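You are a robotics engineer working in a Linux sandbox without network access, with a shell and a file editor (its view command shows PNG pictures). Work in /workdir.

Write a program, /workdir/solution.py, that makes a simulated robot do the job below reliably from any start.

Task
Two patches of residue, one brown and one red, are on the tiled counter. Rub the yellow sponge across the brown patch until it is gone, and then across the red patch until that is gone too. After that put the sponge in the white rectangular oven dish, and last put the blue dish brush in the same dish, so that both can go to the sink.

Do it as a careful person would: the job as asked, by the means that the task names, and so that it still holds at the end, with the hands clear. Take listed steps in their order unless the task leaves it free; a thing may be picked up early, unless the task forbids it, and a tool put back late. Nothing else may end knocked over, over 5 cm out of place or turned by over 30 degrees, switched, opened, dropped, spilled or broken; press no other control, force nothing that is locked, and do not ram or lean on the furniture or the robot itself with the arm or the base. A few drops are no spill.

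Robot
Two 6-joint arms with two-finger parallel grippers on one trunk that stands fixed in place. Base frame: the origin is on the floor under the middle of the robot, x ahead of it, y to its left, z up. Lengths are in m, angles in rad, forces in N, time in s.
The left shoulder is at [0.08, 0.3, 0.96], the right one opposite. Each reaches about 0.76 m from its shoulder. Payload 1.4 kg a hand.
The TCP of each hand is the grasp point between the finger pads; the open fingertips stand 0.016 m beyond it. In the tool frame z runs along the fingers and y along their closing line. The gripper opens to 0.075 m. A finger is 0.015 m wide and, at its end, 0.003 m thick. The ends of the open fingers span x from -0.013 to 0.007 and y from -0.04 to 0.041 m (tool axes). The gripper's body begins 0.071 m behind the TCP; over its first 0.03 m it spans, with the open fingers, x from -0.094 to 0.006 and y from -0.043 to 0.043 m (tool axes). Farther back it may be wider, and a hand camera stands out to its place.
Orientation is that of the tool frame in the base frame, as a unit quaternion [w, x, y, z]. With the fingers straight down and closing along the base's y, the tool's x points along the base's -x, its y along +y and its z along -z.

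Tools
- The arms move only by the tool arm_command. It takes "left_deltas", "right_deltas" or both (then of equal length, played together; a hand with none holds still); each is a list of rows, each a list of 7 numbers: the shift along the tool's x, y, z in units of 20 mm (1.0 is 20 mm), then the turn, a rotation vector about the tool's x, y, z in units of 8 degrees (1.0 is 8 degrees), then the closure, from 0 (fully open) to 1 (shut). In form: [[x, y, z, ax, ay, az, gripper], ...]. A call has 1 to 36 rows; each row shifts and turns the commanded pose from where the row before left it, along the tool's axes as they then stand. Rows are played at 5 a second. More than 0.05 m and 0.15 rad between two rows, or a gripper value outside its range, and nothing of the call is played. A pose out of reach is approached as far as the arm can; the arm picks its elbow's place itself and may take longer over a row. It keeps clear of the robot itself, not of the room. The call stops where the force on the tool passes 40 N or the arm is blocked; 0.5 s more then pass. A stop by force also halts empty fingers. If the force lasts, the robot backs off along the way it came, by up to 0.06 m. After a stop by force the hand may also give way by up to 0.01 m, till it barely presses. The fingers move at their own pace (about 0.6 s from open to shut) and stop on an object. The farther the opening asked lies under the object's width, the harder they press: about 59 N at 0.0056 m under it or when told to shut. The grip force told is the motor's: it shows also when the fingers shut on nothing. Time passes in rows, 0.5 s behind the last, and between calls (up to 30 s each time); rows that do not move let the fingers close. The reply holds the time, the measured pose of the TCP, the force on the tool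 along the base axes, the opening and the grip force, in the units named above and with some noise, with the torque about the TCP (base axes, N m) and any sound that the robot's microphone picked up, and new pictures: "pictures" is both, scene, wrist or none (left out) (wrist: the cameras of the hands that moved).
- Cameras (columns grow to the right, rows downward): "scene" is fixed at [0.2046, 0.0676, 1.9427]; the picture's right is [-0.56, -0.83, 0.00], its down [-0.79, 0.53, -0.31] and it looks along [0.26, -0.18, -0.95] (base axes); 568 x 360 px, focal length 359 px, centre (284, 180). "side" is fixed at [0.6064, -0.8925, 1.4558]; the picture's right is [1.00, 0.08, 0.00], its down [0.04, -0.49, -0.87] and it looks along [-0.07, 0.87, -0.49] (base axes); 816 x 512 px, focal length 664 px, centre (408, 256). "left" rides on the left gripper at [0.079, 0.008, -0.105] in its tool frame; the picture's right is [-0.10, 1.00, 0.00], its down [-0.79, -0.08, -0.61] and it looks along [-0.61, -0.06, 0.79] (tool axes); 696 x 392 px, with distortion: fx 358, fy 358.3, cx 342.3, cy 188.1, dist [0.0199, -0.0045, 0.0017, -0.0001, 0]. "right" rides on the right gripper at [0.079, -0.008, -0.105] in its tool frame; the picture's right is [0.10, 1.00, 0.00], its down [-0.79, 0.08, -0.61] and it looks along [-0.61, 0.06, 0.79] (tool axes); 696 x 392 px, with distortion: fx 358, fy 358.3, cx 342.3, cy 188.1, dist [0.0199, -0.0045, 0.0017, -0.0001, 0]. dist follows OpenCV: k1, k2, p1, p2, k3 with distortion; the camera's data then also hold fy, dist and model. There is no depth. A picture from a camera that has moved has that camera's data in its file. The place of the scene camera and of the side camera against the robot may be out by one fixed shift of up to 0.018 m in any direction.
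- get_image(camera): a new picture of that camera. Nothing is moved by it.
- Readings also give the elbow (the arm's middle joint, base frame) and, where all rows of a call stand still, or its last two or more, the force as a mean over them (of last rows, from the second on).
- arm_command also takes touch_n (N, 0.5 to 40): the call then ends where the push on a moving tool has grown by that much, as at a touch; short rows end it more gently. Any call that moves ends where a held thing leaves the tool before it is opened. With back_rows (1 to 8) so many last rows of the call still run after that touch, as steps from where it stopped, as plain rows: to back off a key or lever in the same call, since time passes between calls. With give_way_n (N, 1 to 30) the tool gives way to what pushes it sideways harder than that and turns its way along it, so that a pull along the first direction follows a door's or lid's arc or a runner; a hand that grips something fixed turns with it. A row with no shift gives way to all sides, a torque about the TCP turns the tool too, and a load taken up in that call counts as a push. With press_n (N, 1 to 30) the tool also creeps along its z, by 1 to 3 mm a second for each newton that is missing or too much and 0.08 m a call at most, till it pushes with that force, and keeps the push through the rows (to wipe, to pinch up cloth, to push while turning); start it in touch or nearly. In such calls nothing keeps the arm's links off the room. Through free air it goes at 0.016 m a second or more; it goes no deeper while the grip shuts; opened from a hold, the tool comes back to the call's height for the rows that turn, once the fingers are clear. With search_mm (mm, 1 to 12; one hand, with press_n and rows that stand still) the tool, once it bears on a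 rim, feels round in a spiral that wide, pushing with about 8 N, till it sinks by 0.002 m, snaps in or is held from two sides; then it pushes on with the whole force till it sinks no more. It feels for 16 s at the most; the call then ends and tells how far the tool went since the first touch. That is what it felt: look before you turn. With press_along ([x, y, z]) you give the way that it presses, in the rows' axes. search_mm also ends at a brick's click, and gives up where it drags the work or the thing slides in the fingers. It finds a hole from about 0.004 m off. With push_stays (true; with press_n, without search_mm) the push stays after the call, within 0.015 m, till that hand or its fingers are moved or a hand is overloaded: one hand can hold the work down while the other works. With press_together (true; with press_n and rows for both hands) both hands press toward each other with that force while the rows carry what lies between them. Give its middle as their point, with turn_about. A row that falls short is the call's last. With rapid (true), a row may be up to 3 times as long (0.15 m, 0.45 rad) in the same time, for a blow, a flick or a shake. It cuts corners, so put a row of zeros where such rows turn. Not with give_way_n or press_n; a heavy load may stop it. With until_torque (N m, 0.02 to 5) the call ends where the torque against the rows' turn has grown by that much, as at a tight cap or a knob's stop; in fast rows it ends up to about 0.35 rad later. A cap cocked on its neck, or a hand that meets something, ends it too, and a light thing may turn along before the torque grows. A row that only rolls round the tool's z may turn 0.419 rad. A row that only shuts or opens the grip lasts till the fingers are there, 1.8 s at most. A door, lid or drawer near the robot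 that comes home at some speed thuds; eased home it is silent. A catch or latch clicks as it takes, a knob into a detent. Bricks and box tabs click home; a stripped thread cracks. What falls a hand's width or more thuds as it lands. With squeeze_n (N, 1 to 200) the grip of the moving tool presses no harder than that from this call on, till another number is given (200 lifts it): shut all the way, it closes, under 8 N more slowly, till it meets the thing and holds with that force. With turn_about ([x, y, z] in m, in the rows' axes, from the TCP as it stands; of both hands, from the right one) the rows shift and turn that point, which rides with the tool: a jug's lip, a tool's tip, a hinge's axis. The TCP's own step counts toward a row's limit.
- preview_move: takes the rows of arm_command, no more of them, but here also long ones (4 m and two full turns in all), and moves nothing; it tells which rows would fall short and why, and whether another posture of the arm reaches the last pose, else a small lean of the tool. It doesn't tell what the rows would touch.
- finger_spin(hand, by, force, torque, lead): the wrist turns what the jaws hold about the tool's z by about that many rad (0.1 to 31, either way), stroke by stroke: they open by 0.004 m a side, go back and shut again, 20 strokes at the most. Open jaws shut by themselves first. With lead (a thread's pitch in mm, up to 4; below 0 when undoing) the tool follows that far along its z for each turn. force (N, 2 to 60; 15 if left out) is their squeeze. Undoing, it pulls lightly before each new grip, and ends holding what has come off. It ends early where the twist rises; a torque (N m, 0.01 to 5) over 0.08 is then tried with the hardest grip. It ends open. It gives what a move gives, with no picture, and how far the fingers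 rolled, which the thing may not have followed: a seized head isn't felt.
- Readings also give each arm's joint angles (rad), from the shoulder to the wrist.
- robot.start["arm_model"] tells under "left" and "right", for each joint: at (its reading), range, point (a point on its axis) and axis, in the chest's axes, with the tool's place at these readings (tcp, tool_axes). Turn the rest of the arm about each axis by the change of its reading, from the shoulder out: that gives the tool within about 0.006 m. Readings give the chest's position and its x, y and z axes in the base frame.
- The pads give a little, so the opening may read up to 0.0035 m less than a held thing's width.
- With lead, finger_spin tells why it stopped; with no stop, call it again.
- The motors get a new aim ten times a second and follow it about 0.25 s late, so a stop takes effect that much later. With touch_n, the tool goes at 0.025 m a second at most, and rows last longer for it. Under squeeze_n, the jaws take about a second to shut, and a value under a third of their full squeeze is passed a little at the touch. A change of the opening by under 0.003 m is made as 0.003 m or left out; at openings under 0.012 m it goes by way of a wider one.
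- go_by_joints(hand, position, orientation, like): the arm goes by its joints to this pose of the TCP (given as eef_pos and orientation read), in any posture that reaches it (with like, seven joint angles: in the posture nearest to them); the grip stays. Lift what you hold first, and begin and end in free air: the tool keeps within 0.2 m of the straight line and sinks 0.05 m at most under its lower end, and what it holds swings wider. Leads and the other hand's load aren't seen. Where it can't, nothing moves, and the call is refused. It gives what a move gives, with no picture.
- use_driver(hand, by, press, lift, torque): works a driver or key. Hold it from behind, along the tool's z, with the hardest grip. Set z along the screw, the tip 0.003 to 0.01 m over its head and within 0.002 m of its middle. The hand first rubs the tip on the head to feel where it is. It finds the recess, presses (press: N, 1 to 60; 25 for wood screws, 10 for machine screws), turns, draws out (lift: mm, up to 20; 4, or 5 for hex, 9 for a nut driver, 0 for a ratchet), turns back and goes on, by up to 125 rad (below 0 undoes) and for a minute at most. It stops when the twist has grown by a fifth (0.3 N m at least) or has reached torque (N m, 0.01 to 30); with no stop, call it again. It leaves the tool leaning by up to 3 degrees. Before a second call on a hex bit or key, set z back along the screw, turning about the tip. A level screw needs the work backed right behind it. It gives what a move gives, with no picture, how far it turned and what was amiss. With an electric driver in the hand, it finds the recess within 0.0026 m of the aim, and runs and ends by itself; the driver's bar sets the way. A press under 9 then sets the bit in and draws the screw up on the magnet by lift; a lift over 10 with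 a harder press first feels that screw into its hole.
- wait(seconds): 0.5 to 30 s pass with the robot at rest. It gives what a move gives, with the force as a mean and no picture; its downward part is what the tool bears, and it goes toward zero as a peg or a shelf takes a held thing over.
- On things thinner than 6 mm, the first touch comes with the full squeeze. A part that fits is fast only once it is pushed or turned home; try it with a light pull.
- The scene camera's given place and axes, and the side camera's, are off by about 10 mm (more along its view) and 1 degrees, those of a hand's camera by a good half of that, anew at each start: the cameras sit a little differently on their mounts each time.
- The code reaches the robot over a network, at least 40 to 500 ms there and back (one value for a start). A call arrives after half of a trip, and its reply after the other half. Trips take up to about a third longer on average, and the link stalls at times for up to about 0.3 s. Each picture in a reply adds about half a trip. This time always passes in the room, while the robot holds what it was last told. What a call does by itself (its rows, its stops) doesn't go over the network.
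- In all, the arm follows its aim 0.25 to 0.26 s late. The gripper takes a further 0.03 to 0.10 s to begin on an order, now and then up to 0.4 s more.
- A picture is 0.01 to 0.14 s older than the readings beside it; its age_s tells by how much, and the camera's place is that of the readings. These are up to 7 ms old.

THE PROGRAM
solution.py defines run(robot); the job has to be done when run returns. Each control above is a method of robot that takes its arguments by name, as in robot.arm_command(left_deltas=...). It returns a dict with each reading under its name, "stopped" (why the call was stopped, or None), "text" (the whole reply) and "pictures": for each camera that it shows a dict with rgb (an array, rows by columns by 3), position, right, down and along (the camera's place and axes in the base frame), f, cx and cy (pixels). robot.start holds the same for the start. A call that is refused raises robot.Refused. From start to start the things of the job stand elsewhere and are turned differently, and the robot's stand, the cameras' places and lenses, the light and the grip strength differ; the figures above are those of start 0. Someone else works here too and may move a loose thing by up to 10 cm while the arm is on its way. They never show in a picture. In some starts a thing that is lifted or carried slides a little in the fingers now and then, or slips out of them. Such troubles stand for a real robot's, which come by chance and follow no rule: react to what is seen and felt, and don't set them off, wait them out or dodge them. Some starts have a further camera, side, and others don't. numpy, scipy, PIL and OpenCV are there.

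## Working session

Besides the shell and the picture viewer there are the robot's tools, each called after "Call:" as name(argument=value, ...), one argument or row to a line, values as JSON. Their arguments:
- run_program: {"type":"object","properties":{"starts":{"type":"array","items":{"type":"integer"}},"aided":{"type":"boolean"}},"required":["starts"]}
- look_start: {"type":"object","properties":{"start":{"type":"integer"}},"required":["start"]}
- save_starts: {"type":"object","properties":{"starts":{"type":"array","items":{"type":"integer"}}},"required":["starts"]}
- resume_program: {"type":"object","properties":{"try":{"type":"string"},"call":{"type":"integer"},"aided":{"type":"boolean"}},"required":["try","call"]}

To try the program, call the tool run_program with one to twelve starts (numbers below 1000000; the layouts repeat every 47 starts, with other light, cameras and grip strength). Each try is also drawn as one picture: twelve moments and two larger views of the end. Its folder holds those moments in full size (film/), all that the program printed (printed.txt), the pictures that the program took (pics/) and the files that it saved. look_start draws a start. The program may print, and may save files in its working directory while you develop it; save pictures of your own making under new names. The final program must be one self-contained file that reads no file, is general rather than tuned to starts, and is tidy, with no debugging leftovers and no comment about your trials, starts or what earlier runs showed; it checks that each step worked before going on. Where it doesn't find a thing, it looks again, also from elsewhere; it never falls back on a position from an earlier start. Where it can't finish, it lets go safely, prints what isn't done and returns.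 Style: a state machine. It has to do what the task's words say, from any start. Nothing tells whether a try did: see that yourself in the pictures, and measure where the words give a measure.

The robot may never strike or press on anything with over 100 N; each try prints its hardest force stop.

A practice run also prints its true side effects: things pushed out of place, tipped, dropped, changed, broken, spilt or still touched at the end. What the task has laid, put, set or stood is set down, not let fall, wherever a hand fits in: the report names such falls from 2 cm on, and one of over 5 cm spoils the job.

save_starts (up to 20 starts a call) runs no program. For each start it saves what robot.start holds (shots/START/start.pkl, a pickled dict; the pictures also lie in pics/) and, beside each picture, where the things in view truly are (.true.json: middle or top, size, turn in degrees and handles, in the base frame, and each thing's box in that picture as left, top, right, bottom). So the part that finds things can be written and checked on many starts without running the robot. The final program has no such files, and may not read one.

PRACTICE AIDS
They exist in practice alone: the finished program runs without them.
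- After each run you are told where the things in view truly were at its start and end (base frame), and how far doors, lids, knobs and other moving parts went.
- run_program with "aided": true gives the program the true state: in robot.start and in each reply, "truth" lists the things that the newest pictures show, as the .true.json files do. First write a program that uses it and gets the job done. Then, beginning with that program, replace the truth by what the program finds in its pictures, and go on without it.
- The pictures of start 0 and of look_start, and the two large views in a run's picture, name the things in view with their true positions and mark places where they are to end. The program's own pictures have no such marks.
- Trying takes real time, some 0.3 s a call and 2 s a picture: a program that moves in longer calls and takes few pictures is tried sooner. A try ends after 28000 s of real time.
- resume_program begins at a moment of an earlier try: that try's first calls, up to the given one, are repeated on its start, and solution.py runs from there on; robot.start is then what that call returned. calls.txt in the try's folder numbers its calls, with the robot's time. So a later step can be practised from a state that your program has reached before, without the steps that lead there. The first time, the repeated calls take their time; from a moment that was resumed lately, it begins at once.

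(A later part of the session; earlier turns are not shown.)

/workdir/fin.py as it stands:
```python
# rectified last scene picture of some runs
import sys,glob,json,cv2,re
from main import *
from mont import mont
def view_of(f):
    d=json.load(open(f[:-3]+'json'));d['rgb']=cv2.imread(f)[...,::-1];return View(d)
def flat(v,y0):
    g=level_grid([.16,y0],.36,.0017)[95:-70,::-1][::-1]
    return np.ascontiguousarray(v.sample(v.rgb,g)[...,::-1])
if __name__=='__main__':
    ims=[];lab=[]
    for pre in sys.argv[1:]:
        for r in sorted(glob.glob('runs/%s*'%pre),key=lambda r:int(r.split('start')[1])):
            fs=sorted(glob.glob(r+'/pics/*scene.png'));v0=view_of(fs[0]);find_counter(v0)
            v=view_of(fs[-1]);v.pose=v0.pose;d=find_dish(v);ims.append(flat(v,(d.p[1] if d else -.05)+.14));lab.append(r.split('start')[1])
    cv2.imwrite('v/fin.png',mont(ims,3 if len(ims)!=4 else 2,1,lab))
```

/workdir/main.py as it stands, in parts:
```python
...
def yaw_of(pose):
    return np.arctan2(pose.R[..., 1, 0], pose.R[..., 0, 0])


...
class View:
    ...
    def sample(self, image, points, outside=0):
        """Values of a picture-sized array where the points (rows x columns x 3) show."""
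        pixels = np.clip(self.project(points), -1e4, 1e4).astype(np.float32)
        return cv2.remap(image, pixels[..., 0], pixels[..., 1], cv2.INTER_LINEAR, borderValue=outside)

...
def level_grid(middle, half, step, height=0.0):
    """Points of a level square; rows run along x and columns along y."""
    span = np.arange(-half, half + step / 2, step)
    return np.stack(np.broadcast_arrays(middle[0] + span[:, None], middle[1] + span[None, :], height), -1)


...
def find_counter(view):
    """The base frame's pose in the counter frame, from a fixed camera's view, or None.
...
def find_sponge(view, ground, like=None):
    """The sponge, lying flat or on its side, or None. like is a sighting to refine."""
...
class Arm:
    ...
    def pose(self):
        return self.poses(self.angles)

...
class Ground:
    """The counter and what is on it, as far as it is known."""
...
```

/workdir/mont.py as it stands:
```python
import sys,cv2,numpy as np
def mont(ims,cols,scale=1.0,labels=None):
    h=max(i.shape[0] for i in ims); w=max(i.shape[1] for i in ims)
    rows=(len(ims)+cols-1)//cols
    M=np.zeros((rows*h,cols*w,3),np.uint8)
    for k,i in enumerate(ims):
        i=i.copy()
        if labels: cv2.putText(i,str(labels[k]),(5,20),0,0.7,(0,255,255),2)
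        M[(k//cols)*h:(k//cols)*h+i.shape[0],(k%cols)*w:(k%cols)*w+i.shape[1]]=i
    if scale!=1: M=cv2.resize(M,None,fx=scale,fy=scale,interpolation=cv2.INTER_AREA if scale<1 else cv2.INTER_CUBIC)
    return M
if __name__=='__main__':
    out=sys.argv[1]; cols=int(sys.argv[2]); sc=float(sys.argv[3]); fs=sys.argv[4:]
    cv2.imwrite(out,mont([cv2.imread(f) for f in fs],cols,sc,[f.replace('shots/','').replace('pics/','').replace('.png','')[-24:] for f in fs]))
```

Call:
run_program(
  starts=[267,268,269,270,271,272,273,274,275,276,277,278],
  aided=false,
)

```text
start 267: the program ran to its end; ended at 236 s after 108 calls; force stops 0; side effects: none; picture: runs/028_start267/film.png
truly, at the start (base frame, m): sponge middle [0.603, 0.069, 0.928]; oven dish middle [0.52, -0.154, 0.942], turned 8.0 degrees; dish brush middle [0.573, -0.394, 0.932], turned 23.0 degrees; left front burner knob middle [0.414, -0.695, 0.832], turned to 128.0 degrees (shut 0.0, open 170.0); top drawer middle [0.628, -0.385, 0.78], slid to 0.0 (shut 0.0, open 0.475); glass pot lid middle [0.53, 0.6, 0.949], turned -90.0 degrees; second drawer middle [0.628, -0.385, 0.636], slid to 0.0 (shut 0.0, open 0.475); right pan cupboard door middle [0.429, 0.085, 0.51], turned to 0.0 degrees (shut 0.0, open 108.0)
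truly, at the end (base frame, m): sponge middle [0.449, -0.134, 0.934]; oven dish middle [0.52, -0.154, 0.942], turned 8.0 degrees; dish brush middle [0.526, -0.173, 0.938], turned 33.0 degrees; glass pot lid middle [0.53, 0.6, 0.949], turned -90.0 degrees; left front burner knob middle [0.414, -0.695, 0.832], turned to 128.0 degrees (shut 0.0, open 170.0); top drawer middle [0.628, -0.385, 0.78], slid to 0.0 (shut 0.0, open 0.475)
truly, parts that move: left front burner knob turns from 0 (shut) to 170 (open) degrees: 128 at the start, 128 to 128 on the way, 128 at the end; top drawer slides from 0 (shut) to 475 (open) mm: 0 at the start, 0 to 0 on the way, 0 at the end; second drawer slides from 0 (shut) to 475 (open) mm: 0 at the start, 0 to 0 on the way, 0 at the end; right pan cupboard door turns from 0 (shut) to 108 (open) degrees: 0 at the start, 0 to 0 on the way, 0 at the end; kitchen scale tare button slides from 0 (shut) to 2 (open) mm: -0 at the start, -0 to -0 on the way, -0 at the end
TAKE: the brush doesn't show where it lay
Done: both patches are gone, and the sponge and the brush are in the dish.

start 268: the program ran to its end; ended at 227 s after 107 calls; force stops 0; side effects: none; picture: runs/028_start268/film.png
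truly, at the start (base frame, m): sponge middle [0.61, 0.055, 0.928]; oven dish middle [0.6, -0.12, 0.942], turned 0.0 degrees; dish brush middle [0.54, -0.304, 0.932], turned 164.0 degrees; top drawer middle [0.628, -0.335, 0.78], slid to 0.0 (shut 0.0, open 0.475); left front burner knob middle [0.414, -0.645, 0.832], turned to 128.0 degrees (shut 0.0, open 170.0); second drawer middle [0.628, -0.335, 0.636], slid to 0.0 (shut 0.0, open 0.475); glass pot lid middle [0.53, 0.65, 0.949], turned -90.0 degrees; right pan cupboard door middle [0.429, 0.135, 0.51], turned to 0.0 degrees (shut 0.0, open 108.0)
truly, at the end (base frame, m): sponge middle [0.531, -0.09, 0.934]; oven dish middle [0.6, -0.12, 0.942], turned 0.0 degrees; dish brush middle [0.597, -0.153, 0.938], turned -165.0 degrees; left front burner knob middle [0.414, -0.645, 0.832], turned to 128.0 degrees (shut 0.0, open 170.0); glass pot lid middle [0.53, 0.65, 0.949], turned -90.0 degrees; top drawer middle [0.628, -0.335, 0.78], slid to 0.0 (shut 0.0, open 0.475); left rear burner knob middle [0.414, -0.755, 0.832], turned to 128.0 degrees (shut 0.0, open 170.0)
truly, parts that move: top drawer slides from 0 (shut) to 475 (open) mm: 0 at the start, 0 to 0 on the way, 0 at the end; left front burner knob turns from 0 (shut) to 170 (open) degrees: 128 at the start, 128 to 128 on the way, 128 at the end; second drawer slides from 0 (shut) to 475 (open) mm: 0 at the start, 0 to 0 on the way, 0 at the end; right pan cupboard door turns from 0 (shut) to 108 (open) degrees: 0 at the start, 0 to 0 on the way, 0 at the end; kitchen scale tare button slides from 0 (shut) to 2 (open) mm: -0 at the start, -0 to -0 on the way, -0 at the end; left rear burner knob turns from 0 (shut) to 170 (open) degrees: 128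 at the start, 128 to 128 on the way, 128 at the end
Done: both patches are gone, and the sponge and the brush are in the dish.

start 269: the program ran to its end; ended at 275 s after 120 calls; force stops 0; side effects: none; picture: runs/028_start269/film.png
truly, at the start (base frame, m): sponge middle [0.639, 0.106, 0.928]; oven dish middle [0.61, -0.114, 0.942], turned 1.0 degrees; dish brush middle [0.544, -0.316, 0.932], turned -26.0 degrees; top drawer middle [0.678, -0.285, 0.78], slid to 0.0 (shut 0.0, open 0.475); right pan cupboard door middle [0.479, 0.185, 0.51], turned to 0.0 degrees (shut 0.0, open 108.0); second drawer middle [0.678, -0.285, 0.636], slid to 0.0 (shut 0.0, open 0.475)
truly, at the end (base frame, m): sponge middle [0.556, -0.077, 0.934]; oven dish middle [0.61, -0.114, 0.942], turned 1.0 degrees; dish brush middle [0.606, -0.155, 0.938], turned 15.0 degrees; left front burner knob middle [0.464, -0.595, 0.832], turned to 128.0 degrees (shut 0.0, open 170.0); left rear burner knob middle [0.464, -0.705, 0.832], turned to 128.0 degrees (shut 0.0, open 170.0); glass pot lid middle [0.58, 0.7, 0.949], turned -90.0 degrees
truly, parts that move: top drawer slides from 0 (shut) to 475 (open) mm: 0 at the start, 0 to 0 on the way, 0 at the end; right pan cupboard door turns from 0 (shut) to 108 (open) degrees: 0 at the start, 0 to 0 on the way, 0 at the end; second drawer slides from 0 (shut) to 475 (open) mm: 0 at the start, 0 to 0 on the way, 0 at the end; left front burner knob turns from 0 (shut) to 170 (open) degrees: 128 at the start, 128 to 128 on the way, 128 at the end; left rear burner knob turns from 0 (shut) to 170 (open) degrees: 128 at the start, 128 to 128 on the way, 128 at the end; kitchen scale tare button slides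 from 0 (shut) to 2 (open) mm: -0 at the start, -0 to -0 on the way, -0 at the end; dial turns from 0 (shut) to 355 (open) degrees: 0 at the start, 0 to 0 on the way, 0 at the end
Done: both patches are gone, and the sponge and the brush are in the dish.

start 270: the program ran to its end; ended at 194 s after 98 calls; force stops 0; side effects: none; picture: runs/028_start270/film.png
truly, at the start (base frame, m): sponge middle [0.585, 0.061, 0.928]; oven dish middle [0.6, -0.17, 0.942], turned 0.0 degrees; dish brush middle [0.598, -0.374, 0.932], turned 157.0 degrees; top drawer middle [0.628, -0.385, 0.78], slid to 0.0 (shut 0.0, open 0.475); glass pot lid middle [0.53, 0.6, 0.949], turned -90.0 degrees; left front burner knob middle [0.414, -0.695, 0.832], turned to 128.0 degrees (shut 0.0, open 170.0); second drawer middle [0.628, -0.385, 0.636], slid to 0.0 (shut 0.0, open 0.475); right pan cupboard door middle [0.429, 0.085, 0.51], turned to 0.0 degrees (shut 0.0, open 108.0)
truly, at the end (base frame, m): sponge middle [0.548, -0.15, 0.934]; oven dish middle [0.6, -0.17, 0.942], turned 0.0 degrees; dish brush middle [0.595, -0.225, 0.938], turned -173.0 degrees; glass pot lid middle [0.53, 0.6, 0.949], turned -90.0 degrees; left front burner knob middle [0.414, -0.695, 0.832], turned to 128.0 degrees (shut 0.0, open 170.0); top drawer middle [0.628, -0.385, 0.78], slid to 0.0 (shut 0.0, open 0.475)
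truly, parts that move: top drawer slides from 0 (shut) to 475 (open) mm: 0 at the start, 0 to 0 on the way, 0 at the end; left front burner knob turns from 0 (shut) to 170 (open) degrees: 128 at the start, 128 to 128 on the way, 128 at the end; second drawer slides from 0 (shut) to 475 (open) mm: 0 at the start, 0 to 0 on the way, 0 at the end; right pan cupboard door turns from 0 (shut) to 108 (open) degrees: 0 at the start, 0 to 0 on the way, 0 at the end; kitchen scale tare button slides from 0 (shut) to 2 (open) mm: -0 at the start, -0 to -0 on the way, -0 at the end; dial turns from 0 (shut) to 355 (open) degrees: 0 at the start, 0 to 0 on the way, 0 at the end
Done: both patches are gone, and the sponge and the brush are in the dish.

start 271: the program ran to its end; ended at 233 s after 97 calls; force stops 0; side effects: none; picture: runs/028_start271/film.png
truly, at the start (base frame, m): sponge middle [0.591, 0.058, 0.928]; oven dish middle [0.6, -0.12, 0.942], turned 0.0 degrees; dish brush middle [0.669, -0.347, 0.932], turned 17.0 degrees; top drawer middle [0.628, -0.335, 0.78], slid to 0.0 (shut 0.0, open 0.475); left front burner knob middle [0.414, -0.645, 0.832], turned to 128.0 degrees (shut 0.0, open 170.0); second drawer middle [0.628, -0.335, 0.636], slid to 0.0 (shut 0.0, open 0.475); glass pot lid middle [0.53, 0.65, 0.949], turned -90.0 degrees; right pan cupboard door middle [0.429, 0.135, 0.51], turned to 0.0 degrees (shut 0.0, open 108.0)
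truly, at the end (base frame, m): sponge middle [0.532, -0.1, 0.934]; oven dish middle [0.601, -0.121, 0.942], turned 0.0 degrees; dish brush middle [0.597, -0.167, 0.938], turned 17.0 degrees; left front burner knob middle [0.414, -0.645, 0.832], turned to 128.0 degrees (shut 0.0, open 170.0); glass pot lid middle [0.53, 0.65, 0.949], turned -90.0 degrees; top drawer middle [0.628, -0.335, 0.78], slid to 0.0 (shut 0.0, open 0.475); left rear burner knob middle [0.414, -0.755, 0.832], turned to 128.0 degrees (shut 0.0, open 170.0)
truly, parts that move: top drawer slides from 0 (shut) to 475 (open) mm: 0 at the start, 0 to 0 on the way, 0 at the end; left front burner knob turns from 0 (shut) to 170 (open) degrees: 128 at the start, 128 to 128 on the way, 128 at the end; second drawer slides from 0 (shut) to 475 (open) mm: 0 at the start, 0 to 0 on the way, 0 at the end; right pan cupboard door turns from 0 (shut) to 108 (open) degrees: 0 at the start, 0 to 0 on the way, 0 at the end; left rear burner knob turns from 0 (shut) to 170 (open) degrees: 128 at the start, 128 to 128 on the way, 128 at the end; kitchen scale tare button slides from 0 (shut) to 2 (open) mm: -0 at the start, -0 to -0 on the way, -0 at the end; dial turns from 0 (shut) to 355 (open) degrees: 0 at the start, 0 to 0 on the way, 0 at the end
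Done: both patches are gone, and the sponge and the brush are in the dish.

start 272: the program ran to its end; ended at 201 s after 96 calls; force stops 0; side effects: none; picture: runs/028_start272/film.png
truly, at the start (base frame, m): sponge middle [0.582, 0.029, 0.928]; oven dish middle [0.61, -0.158, 0.942], turned -3.0 degrees; dish brush middle [0.545, -0.475, 0.932], turned -58.0 degrees; top drawer middle [0.628, -0.385, 0.78], slid to 0.0 (shut 0.0, open 0.475); glass pot lid middle [0.53, 0.6, 0.949], turned -90.0 degrees; left front burner knob middle [0.414, -0.695, 0.832], turned to 128.0 degrees (shut 0.0, open 170.0); second drawer middle [0.628, -0.385, 0.636], slid to 0.0 (shut 0.0, open 0.475); right pan cupboard door middle [0.429, 0.085, 0.51], turned to 0.0 degrees (shut 0.0, open 108.0)
truly, at the end (base frame, m): sponge middle [0.558, -0.139, 0.934]; oven dish middle [0.61, -0.158, 0.942], turned -3.0 degrees; dish brush middle [0.607, -0.21, 0.938], turned 7.0 degrees; glass pot lid middle [0.53, 0.6, 0.949], turned -90.0 degrees; left front burner knob middle [0.414, -0.695, 0.832], turned to 128.0 degrees (shut 0.0, open 170.0); top drawer middle [0.628, -0.385, 0.78], slid to 0.0 (shut 0.0, open 0.475)
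truly, parts that move: top drawer slides from 0 (shut) to 475 (open) mm: 0 at the start, 0 to 0 on the way, 0 at the end; left front burner knob turns from 0 (shut) to 170 (open) degrees: 128 at the start, 128 to 128 on the way, 128 at the end; second drawer slides from 0 (shut) to 475 (open) mm: 0 at the start, 0 to 0 on the way, 0 at the end; right pan cupboard door turns from 0 (shut) to 108 (open) degrees: 0 at the start, 0 to 0 on the way, 0 at the end; kitchen scale tare button slides from 0 (shut) to 2 (open) mm: -0 at the start, -0 to -0 on the way, -0 at the end; dial turns from 0 (shut) to 355 (open) degrees: 0 at the start, 0 to 0 on the way, 0 at the end
Done: both patches are gone, and the sponge and the brush are in the dish.

start 273: the program ran to its end; ended at 212 s after 95 calls; force stops 0; side effects: none; picture: runs/028_start273/film.png
truly, at the start (base frame, m): sponge middle [0.594, 0.16, 0.928]; oven dish middle [0.568, -0.042, 0.942], turned 5.0 degrees; dish brush middle [0.527, -0.356, 0.932], turned 68.0 degrees; top drawer middle [0.628, -0.285, 0.78], slid to 0.0 (shut 0.0, open 0.475); second drawer middle [0.628, -0.285, 0.636], slid to 0.0 (shut 0.0, open 0.475); right pan cupboard door middle [0.429, 0.185, 0.51], turned to 0.0 degrees (shut 0.0, open 108.0)
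truly, at the end (base frame, m): sponge middle [0.489, -0.012, 0.934]; oven dish middle [0.568, -0.042, 0.942], turned 5.0 degrees; dish brush middle [0.569, -0.073, 0.938], turned 25.0 degrees; left front burner knob middle [0.414, -0.595, 0.832], turned to 128.0 degrees (shut 0.0, open 170.0); left rear burner knob middle [0.414, -0.705, 0.832], turned to 128.0 degrees (shut 0.0, open 170.0); glass pot lid middle [0.53, 0.7, 0.949], turned -90.0 degrees; top drawer middle [0.628, -0.285, 0.78], slid to 0.0 (shut 0.0, open 0.475)
truly, parts that move: top drawer slides from 0 (shut) to 475 (open) mm: 0 at the start, 0 to 0 on the way, 0 at the end; second drawer slides from 0 (shut) to 475 (open) mm: 0 at the start, 0 to 0 on the way, 0 at the end; right pan cupboard door turns from 0 (shut) to 108 (open) degrees: 0 at the start, 0 to 0 on the way, 0 at the end; left front burner knob turns from 0 (shut) to 170 (open) degrees: 128 at the start, 128 to 128 on the way, 128 at the end; left rear burner knob turns from 0 (shut) to 170 (open) degrees: 128 at the start, 128 to 128 on the way, 128 at the end; dial turns from 0 (shut) to 355 (open) degrees: 0 at the start, 0 to 0 on the way, 0 at the end
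Done: both patches are gone, and the sponge and the brush are in the dish.

start 274: the program ran to its end; ended at 199 s after 100 calls; force stops 0; side effects: none; picture: runs/028_start274/film.png
truly, at the start (base frame, m): sponge middle [0.595, 0.079, 0.928]; oven dish middle [0.6, -0.12, 0.942], turned 0.0 degrees; dish brush middle [0.512, -0.382, 0.932], turned 17.0 degrees; top drawer middle [0.628, -0.335, 0.78], slid to 0.0 (shut 0.0, open 0.475); second drawer middle [0.628, -0.335, 0.636], slid to 0.0 (shut 0.0, open 0.475); glass pot lid middle [0.53, 0.65, 0.949], turned -90.0 degrees; right pan cupboard door middle [0.429, 0.135, 0.51], turned to 0.0 degrees (shut 0.0, open 108.0)
truly, at the end (base frame, m): sponge middle [0.527, -0.091, 0.934]; oven dish middle [0.6, -0.12, 0.942], turned 0.0 degrees; dish brush middle [0.603, -0.152, 0.938], turned 20.0 degrees; left front burner knob middle [0.414, -0.645, 0.832], turned to 128.0 degrees (shut 0.0, open 170.0); glass pot lid middle [0.53, 0.65, 0.949], turned -90.0 degrees; top drawer middle [0.628, -0.335, 0.78], slid to 0.0 (shut 0.0, open 0.475); left rear burner knob middle [0.414, -0.755, 0.832], turned to 128.0 degrees (shut 0.0, open 170.0)
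truly, parts that move: top drawer slides from 0 (shut) to 475 (open) mm: 0 at the start, 0 to 0 on the way, 0 at the end; second drawer slides from 0 (shut) to 475 (open) mm: 0 at the start, 0 to 0 on the way, 0 at the end; right pan cupboard door turns from 0 (shut) to 108 (open) degrees: 0 at the start, 0 to 0 on the way, 0 at the end; kitchen scale tare button slides from 0 (shut) to 2 (open) mm: -0 at the start, -0 to -0 on the way, -0 at the end; dial turns from 0 (shut) to 355 (open) degrees: 0 at the start, 0 to 0 on the way, 0 at the end; left front burner knob turns from 0 (shut) to 170 (open) degrees: 128 at the start, 128 to 128 on the way, 128 at the end; left rear burner knob turns from 0 (shut) to 170 (open) degrees: 128 at the start, 128 to 128 on the way, 128 at the end
Done: both patches are gone, and the sponge and the brush are in the dish.

start 275: the program ran to its end; ended at 278 s after 152 calls; force stops 0; side effects: none; picture: runs/028_start275/film.png
truly, at the start (base frame, m): sponge middle [0.59, 0.08, 0.928]; oven dish middle [0.642, -0.126, 0.942], turned 3.0 degrees; dish brush middle [0.576, -0.302, 0.932], turned -179.0 degrees; top drawer middle [0.628, -0.335, 0.78], slid to 0.0 (shut 0.0, open 0.475); left front burner knob middle [0.414, -0.645, 0.832], turned to 128.0 degrees (shut 0.0, open 170.0); second drawer middle [0.628, -0.335, 0.636], slid to 0.0 (shut 0.0, open 0.475); glass pot lid middle [0.53, 0.65, 0.949], turned -90.0 degrees; right pan cupboard door middle [0.429, 0.135, 0.51], turned to 0.0 degrees (shut 0.0, open 108.0)
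truly, at the end (base frame, m): sponge middle [0.565, -0.091, 0.934]; oven dish middle [0.642, -0.126, 0.942], turned 3.0 degrees; dish brush middle [0.629, -0.16, 0.938], turned -157.0 degrees; left front burner knob middle [0.414, -0.645, 0.832], turned to 128.0 degrees (shut 0.0, open 170.0); glass pot lid middle [0.53, 0.65, 0.949], turned -90.0 degrees; top drawer middle [0.628, -0.335, 0.78], slid to 0.0 (shut 0.0, open 0.475); left rear burner knob middle [0.414, -0.755, 0.832], turned to 128.0 degrees (shut 0.0, open 170.0)
truly, parts that move: top drawer slides from 0 (shut) to 475 (open) mm: 0 at the start, 0 to 0 on the way, 0 at the end; left front burner knob turns from 0 (shut) to 170 (open) degrees: 128 at the start, 128 to 128 on the way, 128 at the end; second drawer slides from 0 (shut) to 475 (open) mm: 0 at the start, 0 to 0 on the way, 0 at the end; right pan cupboard door turns from 0 (shut) to 108 (open) degrees: 0 at the start, 0 to 0 on the way, 0 at the end; left rear burner knob turns from 0 (shut) to 170 (open) degrees: 128 at the start, 128 to 128 on the way, 128 at the end; kitchen scale tare button slides from 0 (shut) to 2 (open) mm: -0 at the start, -0 to -0 on the way, -0 at the end; dial turns from 0 (shut) to 355 (open) degrees: 0 at the start, 0 to 0 on the way, 0 at the end
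TAKE: the sponge isn't in the hand
TAKE: the brush doesn't show where it lay
Done: both patches are gone, and the sponge and the brush are in the dish.

start 276: the program ran to its end; ended at 231 s after 104 calls; force stops 0; side effects: none; picture: runs/028_start276/film.png
truly, at the start (base frame, m): sponge middle [0.545, 0.143, 0.928]; oven dish middle [0.545, -0.14, 0.942], turned -4.0 degrees; dish brush middle [0.572, -0.346, 0.932], turned 18.0 degrees; left front burner knob middle [0.364, -0.645, 0.832], turned to 128.0 degrees (shut 0.0, open 170.0); left rear burner knob middle [0.364, -0.755, 0.832], turned to 128.0 degrees (shut 0.0, open 170.0); glass pot lid middle [0.48, 0.65, 0.949], turned -90.0 degrees; top drawer middle [0.578, -0.335, 0.78], slid to 0.0 (shut 0.0, open 0.475)
truly, at the end (base frame, m): sponge middle [0.474, -0.105, 0.95]; oven dish middle [0.545, -0.14, 0.942], turned -4.0 degrees; dish brush middle [0.538, -0.182, 0.938], turned 12.0 degrees; left front burner knob middle [0.364, -0.645, 0.832], turned to 128.0 degrees (shut 0.0, open 170.0); glass pot lid middle [0.48, 0.65, 0.949], turned -90.0 degrees; left rear burner knob middle [0.364, -0.755, 0.832], turned to 128.0 degrees (shut 0.0, open 170.0); top drawer middle [0.578, -0.335, 0.78], slid to 0.0 (shut 0.0, open 0.475)
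truly, parts that move: left front burner knob turns from 0 (shut) to 170 (open) degrees: 128 at the start, 128 to 128 on the way, 128 at the end; left rear burner knob turns from 0 (shut) to 170 (open) degrees: 128 at the start, 128 to 128 on the way, 128 at the end; top drawer slides from 0 (shut) to 475 (open) mm: 0 at the start, 0 to 0 on the way, 0 at the end; second drawer slides from 0 (shut) to 475 (open) mm: 0 at the start, 0 to 0 on the way, 0 at the end; kitchen scale tare button slides from 0 (shut) to 2 (open) mm: -0 at the start, -0 to -0 on the way, -0 at the end; right pan cupboard door turns from 0 (shut) to 108 (open) degrees: 0 at the start, 0 to 0 on the way, 0 at the end; dial turns from 0 (shut) to 355 (open) degrees: 0 at the start, 0 to 0 on the way, 0 at the end; third drawer slides from 0 (shut) to 475 (open) mm: 0 at the start, 0 to 0 on the way, 0 at the end
TAKE: the sponge isn't in the hand
Done: both patches are gone, and the sponge and the brush are in the dish.

start 277: the program ran to its end; ended at 253 s after 108 calls; force stops 0; side effects: none; picture: runs/028_start277/film.png
truly, at the start (base frame, m): sponge middle [0.545, 0.163, 0.928]; oven dish middle [0.613, -0.081, 0.942], turned 172.0 degrees; dish brush middle [0.532, -0.358, 0.932], turned 82.0 degrees; left front burner knob middle [0.364, -0.595, 0.832], turned to 128.0 degrees (shut 0.0, open 170.0); left rear burner knob middle [0.364, -0.705, 0.832], turned to 128.0 degrees (shut 0.0, open 170.0); charred poblano pepper middle [0.601, -0.697, 0.968], turned 70.0 degrees; raw poblano pepper middle [0.739, 0.292, 0.941], turned 11.0 degrees; glass pot lid middle [0.48, 0.7, 0.949], turned -90.0 degrees
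truly, at the end (base frame, m): sponge middle [0.544, -0.049, 0.934]; oven dish middle [0.613, -0.081, 0.942], turned 172.0 degrees; dish brush middle [0.605, -0.113, 0.938], turned 13.0 degrees; left front burner knob middle [0.364, -0.595, 0.832], turned to 128.0 degrees (shut 0.0, open 170.0); left rear burner knob middle [0.364, -0.705, 0.832], turned to 128.0 degrees (shut 0.0, open 170.0); glass pot lid middle [0.48, 0.7, 0.949], turned -90.0 degrees; charred poblano pepper middle [0.601, -0.697, 0.968], turned 70.0 degrees; top drawer middle [0.578, -0.285, 0.78], slid to 0.0 (shut 0.0, open 0.475)
truly, parts that move: left front burner knob turns from 0 (shut) to 170 (open) degrees: 128 at the start, 128 to 128 on the way, 128 at the end; left rear burner knob turns from 0 (shut) to 170 (open) degrees: 128 at the start, 128 to 128 on the way, 128 at the end; kitchen scale tare button slides from 0 (shut) to 2 (open) mm: -0 at the start, -0 to -0 on the way, -0 at the end; top drawer slides from 0 (shut) to 475 (open) mm: 0 at the start, 0 to 0 on the way, 0 at the end; second drawer slides from 0 (shut) to 475 (open) mm: 0 at the start, 0 to 0 on the way, 0 at the end; right pan cupboard door turns from 0 (shut) to 108 (open) degrees: 0 at the start, 0 to 0 on the way, 0 at the end; dial turns from 0 (shut) to 355 (open) degrees: 0 at the start, 0 to 0 on the way, 0 at the end; third drawer slides from 0 (shut) to 475 (open) mm: 0 at the start, 0 to 0 on the way, 0 at the end
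Done: both patches are gone, and the sponge and the brush are in the dish.

start 278: the program ran to its end; ended at 187 s after 99 calls; force stops 0; side effects: none; picture: runs/028_start278/film.png
truly, at the start (base frame, m): sponge middle [0.53, 0.072, 0.928]; oven dish middle [0.55, -0.17, 0.942], turned 0.0 degrees; dish brush middle [0.547, -0.381, 0.932], turned -155.0 degrees; left front burner knob middle [0.364, -0.695, 0.832], turned to 128.0 degrees (shut 0.0, open 170.0); glass pot lid middle [0.48, 0.6, 0.949], turned -90.0 degrees; left rear burner knob middle [0.364, -0.805, 0.832], turned to 128.0 degrees (shut 0.0, open 170.0); top drawer middle [0.578, -0.385, 0.78], slid to 0.0 (shut 0.0, open 0.475); cereal bowl middle [0.73, 0.385, 0.946], turned -90.0 degrees
truly, at the end (base frame, m): sponge middle [0.484, -0.148, 0.934]; oven dish middle [0.55, -0.17, 0.942], turned 0.0 degrees; dish brush middle [0.544, -0.223, 0.938], turned 171.0 degrees; glass pot lid middle [0.48, 0.6, 0.949], turned -90.0 degrees; left front burner knob middle [0.364, -0.695, 0.832], turned to 128.0 degrees (shut 0.0, open 170.0); top drawer middle [0.578, -0.385, 0.78], slid to 0.0 (shut 0.0, open 0.475); left rear burner knob middle [0.364, -0.805, 0.832], turned to 128.0 degrees (shut 0.0, open 170.0)
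truly, parts that move: left front burner knob turns from 0 (shut) to 170 (open) degrees: 128 at the start, 128 to 128 on the way, 128 at the end; left rear burner knob turns from 0 (shut) to 170 (open) degrees: 128 at the start, 128 to 128 on the way, 128 at the end; top drawer slides from 0 (shut) to 475 (open) mm: 0 at the start, 0 to 0 on the way, 0 at the end; second drawer slides from 0 (shut) to 475 (open) mm: 0 at the start, 0 to 0 on the way, 0 at the end; kitchen scale tare button slides from 0 (shut) to 2 (open) mm: -0 at the start, -0 to -0 on the way, -0 at the end; dial turns from 0 (shut) to 355 (open) degrees: 0 at the start, 0 to 0 on the way, 0 at the end
Done: both patches are gone, and the sponge and the brush are in the dish.
```

```bash
cd /workdir && python fin.py 028; for r in 275 276; do ls runs/028_start$r/pics | grep png | sed 's/.png//' | tr '\n' ' '; echo; done
```

```text
000_left 000_right 000_scene 000_side 001_scene 006_left 008_left 011_left 013_left 020_right 022_right 025_right 027_right 030_scene 034_left 045_scene 049_left 051_left 062_scene 066_left 076_scene 080_left 082_left 092_scene 094_scene 101_left 103_left 105_left 108_left 115_left 117_left 119_left 121_left 129_scene 132_right 136_right 141_scene 147_scene 150_right 151_scene 154_scene 157_right 159_right 166_right 168_right 170_scene 177_scene 
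000_left 000_right 000_scene 000_side 001_scene 004_left 007_left 010_left 012_left 017_right 020_right 023_right 025_right 028_scene 032_left 035_left 046_scene 050_left 053_left 066_scene 068_scene 076_left 078_left 080_left 091_left 093_left 096_left 098_scene 105_scene 108_right 110_right 117_right 119_right 122_scene 129_scene 
```

View /workdir/v/fin.png

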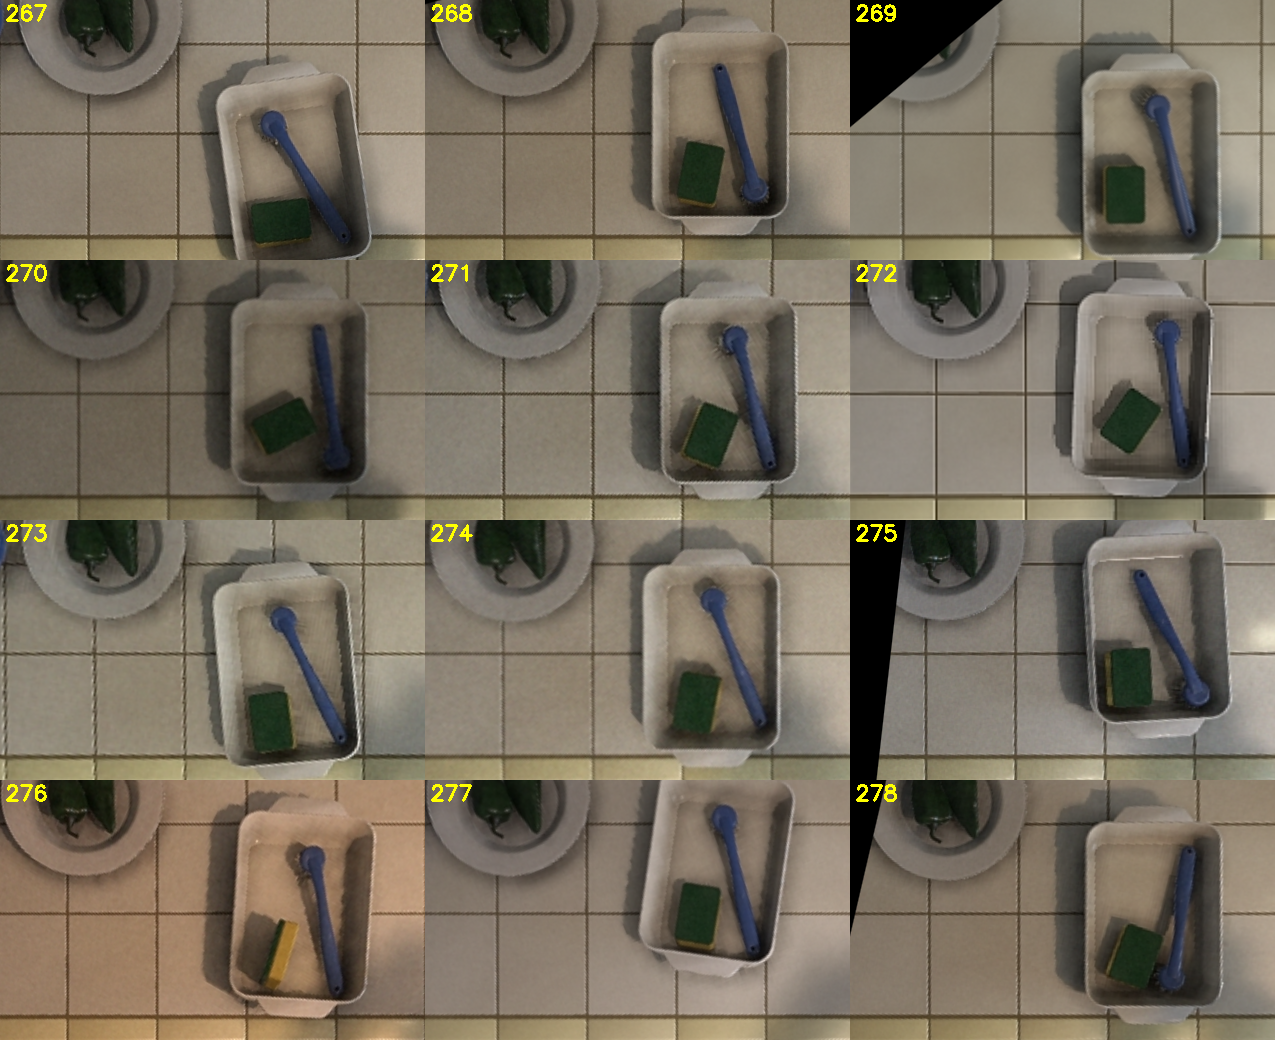

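```bash
cd /workdir && python - <<'E'
from fin import *
ims=[];lab=[]
for r,names in(('275',['045_scene','049_left','051_left','062_scene']),('276',['028_scene','032_left','035_left','046_scene'])):
    d='runs/028_start%s/pics/'%r;v0=view_of(d+'000_scene.png');find_counter(v0);g=Ground()
    for n in names:
        v=view_of(d+n+'.png')
        if 'scene' in n:
            v.pose=v0.pose;t=find_sponge(v,g);print(r,n,t.size,(t.pose.p*1000).round(),round(np.degrees(yaw_of(t.pose))))
            if n==names[0]: mid=t.pose.p
            im=np.ascontiguousarray(v.sample(v.rgb,level_grid(mid,.16,.0016)[::-1,::-1])[...,::-1])
        else: im=cv2.resize(v.rgb[...,::-1],(356,201),interpolation=cv2.INTER_AREA)
        ims.append(im)
cv2.imwrite('v/a.png',np.vstack([np.hstack(ims[:4]),np.hstack(ims[4:])]))
E
sed -n 30,44p runs/028_start275/calls.txt | tr '\n' ';'; echo; sed -n 22,36p runs/028_start276/calls.txt | tr '\n' ';'
```

```text
275 045_scene [0.09  0.06  0.032] [131. 140.   0.] 169
275 062_scene [0.09  0.032 0.06 ] [132. 139.   0.] -179
276 028_scene [0.09  0.06  0.032] [164. 205.   0.] 178
276 046_scene [0.09  0.032 0.06 ] [159. 209.   0.] 177
30 57.3 s arm_command;31 59.5 s arm_command;32 61.2 s arm_command;33 62.6 s arm_command;34 67.0 s arm_command;35 67.0 s get_image;36 70.7 s arm_command;37 75.0 s arm_command;38 75.1 s get_image;39 76.6 s arm_command;40 76.7 s get_image;41 78.5 s arm_command;42 79.4 s arm_command;43 80.6 s arm_command;44 82.0 s arm_command;
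22 42.2 s get_image;23 48.7 s arm_command;24 53.1 s arm_command;25 53.2 s get_image;26 54.8 s arm_command;27 54.9 s get_image;28 56.7 s arm_command;29 57.7 s arm_command;30 58.5 s arm_command;31 59.9 s arm_command;32 61.1 s wait;33 62.5 s arm_command;34 64.2 s arm_command;35 68.8 s arm_command;36 68.9 s get_image;
```

View /workdir/v/a.png

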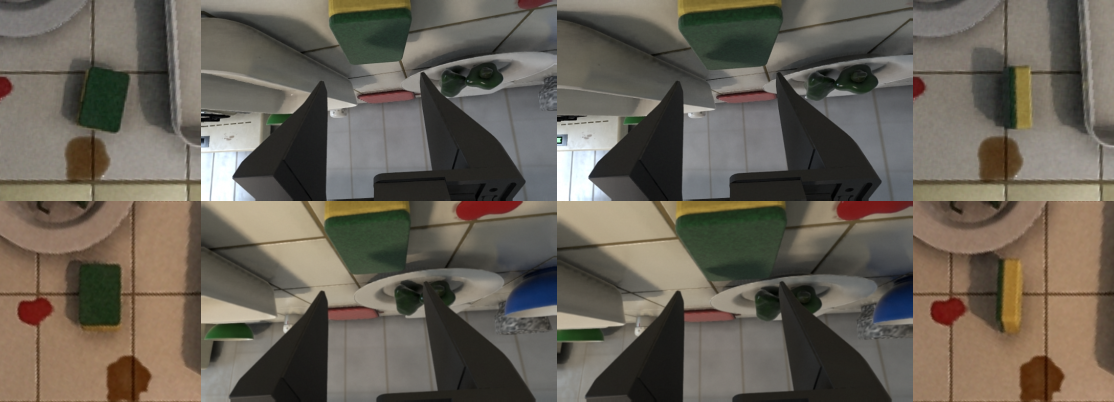

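```bash
cd /workdir && cp solution.py final_v2.py && cat > peek.py <<'E'
import cv2,numpy as np
def run(robot):
    s=robot.start;print({k:np.round(s[k],3).tolist() for k in('left_eef_pos','left_opening','left_contact_force')})
    print([t for t in robot.get_image(camera='scene').get('truth',[]) if t['name']=='sponge'])
    ims=[]
    for c in(0,0,.1,.2,.3,.4):
        r=robot.arm_command(left_deltas=[[0,0,0,0,0,0,c]]*2,pictures='wrist');ims.append(cv2.resize(r['pictures']['left']['rgb'][...,::-1],None,fx=.6,fy=.6));print(c,r['left_opening'],r['left_finger_force'])
    cv2.imwrite('peek.png',np.hstack([ims[i] for i in(0,3,5)]))
E
printf "import sys; sys.path.insert(0,'/workdir')\nfrom peek import run\n" > solution.py
```

```text
(no output)
```

Call:
resume_program(
  try="028_start276",
  call=30,
  aided=true,
)

```text
start 276: the program ran to its end; ended at 66 s after 7 calls; force stops 0; side effects: sponge is still touched; picture: runs/029_start276/film.png
truly, at the start (base frame, m): sponge middle [0.545, 0.143, 0.928]; oven dish middle [0.545, -0.14, 0.942], turned -4.0 degrees; dish brush middle [0.572, -0.346, 0.932], turned 18.0 degrees; left front burner knob middle [0.364, -0.645, 0.832], turned to 128.0 degrees (shut 0.0, open 170.0); left rear burner knob middle [0.364, -0.755, 0.832], turned to 128.0 degrees (shut 0.0, open 170.0); glass pot lid middle [0.48, 0.65, 0.949], turned -90.0 degrees; top drawer middle [0.578, -0.335, 0.78], slid to 0.0 (shut 0.0, open 0.475)
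truly, at the end (base frame, m): sponge middle [0.54, 0.148, 0.945]; oven dish middle [0.545, -0.14, 0.942], turned -4.0 degrees; dish brush middle [0.572, -0.346, 0.932], turned 18.0 degrees; dinner plate middle [0.745, 0.215, 0.924], turned -90.0 degrees; raw poblano pepper middle [0.755, 0.189, 0.942], turned -170.0 degrees; raw poblano pepper middle [0.739, 0.242, 0.941], turned 11.0 degrees; left front burner knob middle [0.364, -0.645, 0.832], turned to 128.0 degrees (shut 0.0, open 170.0); cereal bowl middle [0.73, 0.435, 0.946], turned -90.0 degrees; kitchen scale tare button middle [0.904, 0.225, 0.931], slid to -0.0 (shut 0.0, open 0.002); left rear burner knob middle [0.364, -0.755, 0.832], turned to 128.0 degrees (shut 0.0, open 170.0); top drawer middle [0.578, -0.335, 0.78], slid to 0.0 (shut 0.0, open 0.475)
truly, parts that move: left front burner knob turns from 0 (shut) to 170 (open) degrees: 128 at the start, 128 to 128 on the way, 128 at the end; left rear burner knob turns from 0 (shut) to 170 (open) degrees: 128 at the start, 128 to 128 on the way, 128 at the end; top drawer slides from 0 (shut) to 475 (open) mm: 0 at the start, 0 to 0 on the way, 0 at the end; second drawer slides from 0 (shut) to 475 (open) mm: 0 at the start, 0 to 0 on the way, 0 at the end; kitchen scale tare button slides from 0 (shut) to 2 (open) mm: -0 at the start, -0 to -0 on the way, -0 at the end; right pan cupboard door turns from 0 (shut) to 108 (open) degrees: 0 at the start, 0 to 0 on the way, 0 at the end
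{'left_eef_pos': [0.544, 0.145, 0.93], 'left_opening': 0.075, 'left_contact_force': [-8.1, 2.4, -2.9]}
[{'name': 'sponge', 'centre': [0.541, 0.156, 0.945], 'corners': [[0.587, 0.139, 0.926], [0.588, 0.17, 0.964], [0.494, 0.172, 0.963], [0.494, 0.141, 0.925]], 'top_z': 0.977}]
0 0.0749 0.0
0 0.0749 0.0
0.1 0.0679 0.0
0.2 0.06 0.1
0.3 0.053 0.1
0.4 0.0451 0.1
```

Call:
resume_program(
  try="028_start275",
  call=43,
  aided=true,
)

```text
start 275: the program ran to its end; ended at 88 s after 7 calls; force stops 0; side effects: sponge is still touched; picture: runs/030_start275/film.png
truly, at the start (base frame, m): sponge middle [0.59, 0.08, 0.928]; oven dish middle [0.642, -0.126, 0.942], turned 3.0 degrees; dish brush middle [0.576, -0.302, 0.932], turned -179.0 degrees; top drawer middle [0.628, -0.335, 0.78], slid to 0.0 (shut 0.0, open 0.475); left front burner knob middle [0.414, -0.645, 0.832], turned to 128.0 degrees (shut 0.0, open 170.0); second drawer middle [0.628, -0.335, 0.636], slid to 0.0 (shut 0.0, open 0.475); glass pot lid middle [0.53, 0.65, 0.949], turned -90.0 degrees; right pan cupboard door middle [0.429, 0.135, 0.51], turned to 0.0 degrees (shut 0.0, open 108.0)
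truly, at the end (base frame, m): sponge middle [0.564, 0.082, 0.945]; oven dish middle [0.642, -0.126, 0.942], turned 3.0 degrees; dish brush middle [0.576, -0.302, 0.932], turned -179.0 degrees; raw poblano pepper middle [0.805, 0.189, 0.942], turned -170.0 degrees; dinner plate middle [0.795, 0.215, 0.924], turned -90.0 degrees; raw poblano pepper middle [0.789, 0.242, 0.941], turned 11.0 degrees; left front burner knob middle [0.414, -0.645, 0.832], turned to 128.0 degrees (shut 0.0, open 170.0); cereal bowl middle [0.78, 0.435, 0.946], turned -90.0 degrees; kitchen scale tare button middle [0.954, 0.225, 0.931], slid to -0.0 (shut 0.0, open 0.002); top drawer middle [0.628, -0.335, 0.78], slid to 0.0 (shut 0.0, open 0.475); right pan cupboard door middle [0.429, 0.135, 0.51], turned to 0.0 degrees (shut 0.0, open 108.0); left rear burner knob middle [0.414, -0.755, 0.832], turned to 128.0 degrees (shut 0.0, open 170.0)
truly, parts that move: top drawer slides from 0 (shut) to 475 (open) mm: 0 at the start, 0 to 0 on the way, 0 at the end; left front burner knob turns from 0 (shut) to 170 (open) degrees: 128 at the start, 128 to 128 on the way, 128 at the end; second drawer slides from 0 (shut) to 475 (open) mm: 0 at the start, 0 to 0 on the way, 0 at the end; right pan cupboard door turns from 0 (shut) to 108 (open) degrees: 0 at the start, 0 to 0 on the way, 0 at the end; left rear burner knob turns from 0 (shut) to 170 (open) degrees: 128 at the start, 128 to 128 on the way, 128 at the end; kitchen scale tare button slides from 0 (shut) to 2 (open) mm: -0 at the start, -0 to -0 on the way, -0 at the end
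{'left_eef_pos': [0.547, 0.082, 0.927], 'left_opening': 0.075, 'left_contact_force': [0.3, 1.2, 2.8]}
[{'name': 'sponge', 'centre': [0.566, 0.095, 0.945], 'corners': [[0.614, 0.109, 0.964], [0.52, 0.112, 0.963], [0.519, 0.081, 0.927], [0.612, 0.078, 0.925]], 'top_z': 0.977}]
0 0.0749 0.0
0 0.0749 0.0
0.1 0.0679 0.0
0.2 0.0598 0.1
0.3 0.0528 0.3
0.4 0.0448 0.2
```

```bash
cd /workdir && cp final_v2.py solution.py && python - <<'E'
import glob,cv2,numpy as np
cv2.imwrite('v/a.png',np.vstack([cv2.imread(f) for f in sorted(glob.glob('runs/*/peek.png'))]))
E
sed -n 44,48p runs/028_start275/calls.txt | tr '\n' ';'
```

```text
44 82.0 s arm_command;45 83.2 s wait;46 84.5 s arm_command;47 86.1 s arm_command;48 90.7 s arm_command;
```

View /workdir/v/a.png

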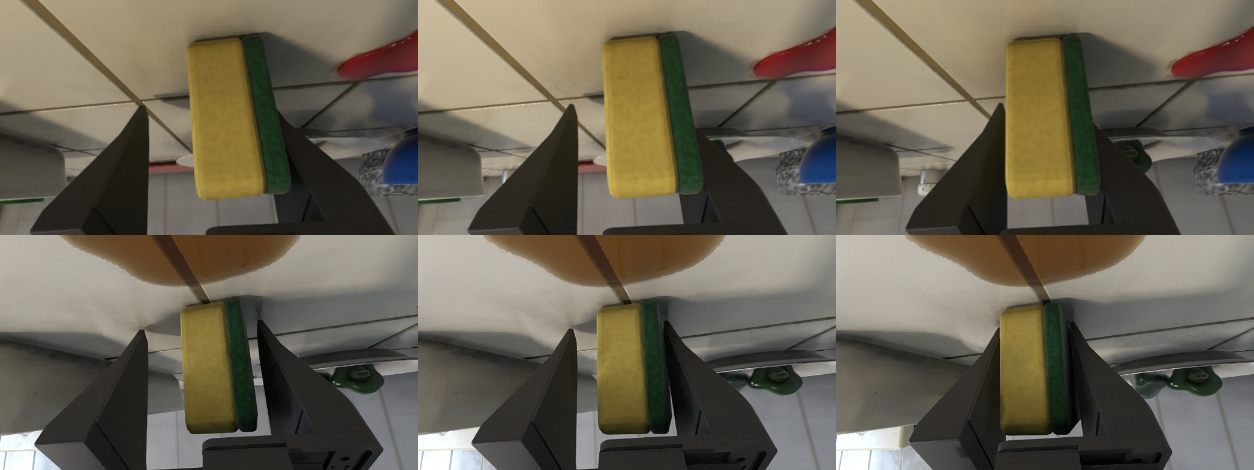

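```bash
cd /workdir && ls && cmp solution.py main.py && cmp solution.py final_v2.py && wc -l solution.py && ls runs | tail -8
```

```text
__pycache__
a.pkl
b.pkl
build.sh
closeup.py
dev.py
fin.py
final_v1.py
final_v2.py
harness.py
kin.py
lint.py
looks0.pkl
looks1.pkl
main.py
modes.txt
mont.py
o1.txt
o2.txt
obs.pkl
peek.py
pics
rep.py
runs
sc.pkl
sc.py
shots
solution.py
src
start0
t1.py
t10.py
t11.py
t12.py
t13.py
t14.py
t15.py
t16.py
t17.py
t18.py
t19.py
t2.py
t20.py
t21.py
t22.py
t23.py
t24.py
t25.py
t26.py
t27.py
t28.py
t29.py
t3.py
t30.py
t31.py
t32.py
t33.py
t34.py
t35.py
t36.py
t37.py
t38.py
t39.py
t4.py
t5.py
t6.py
t7.py
t8.py
t9.py
tb.py
tr.py
v
1765 solution.py
028_start273
028_start274
028_start275
028_start276
028_start277
028_start278
029_start276
030_start275
```

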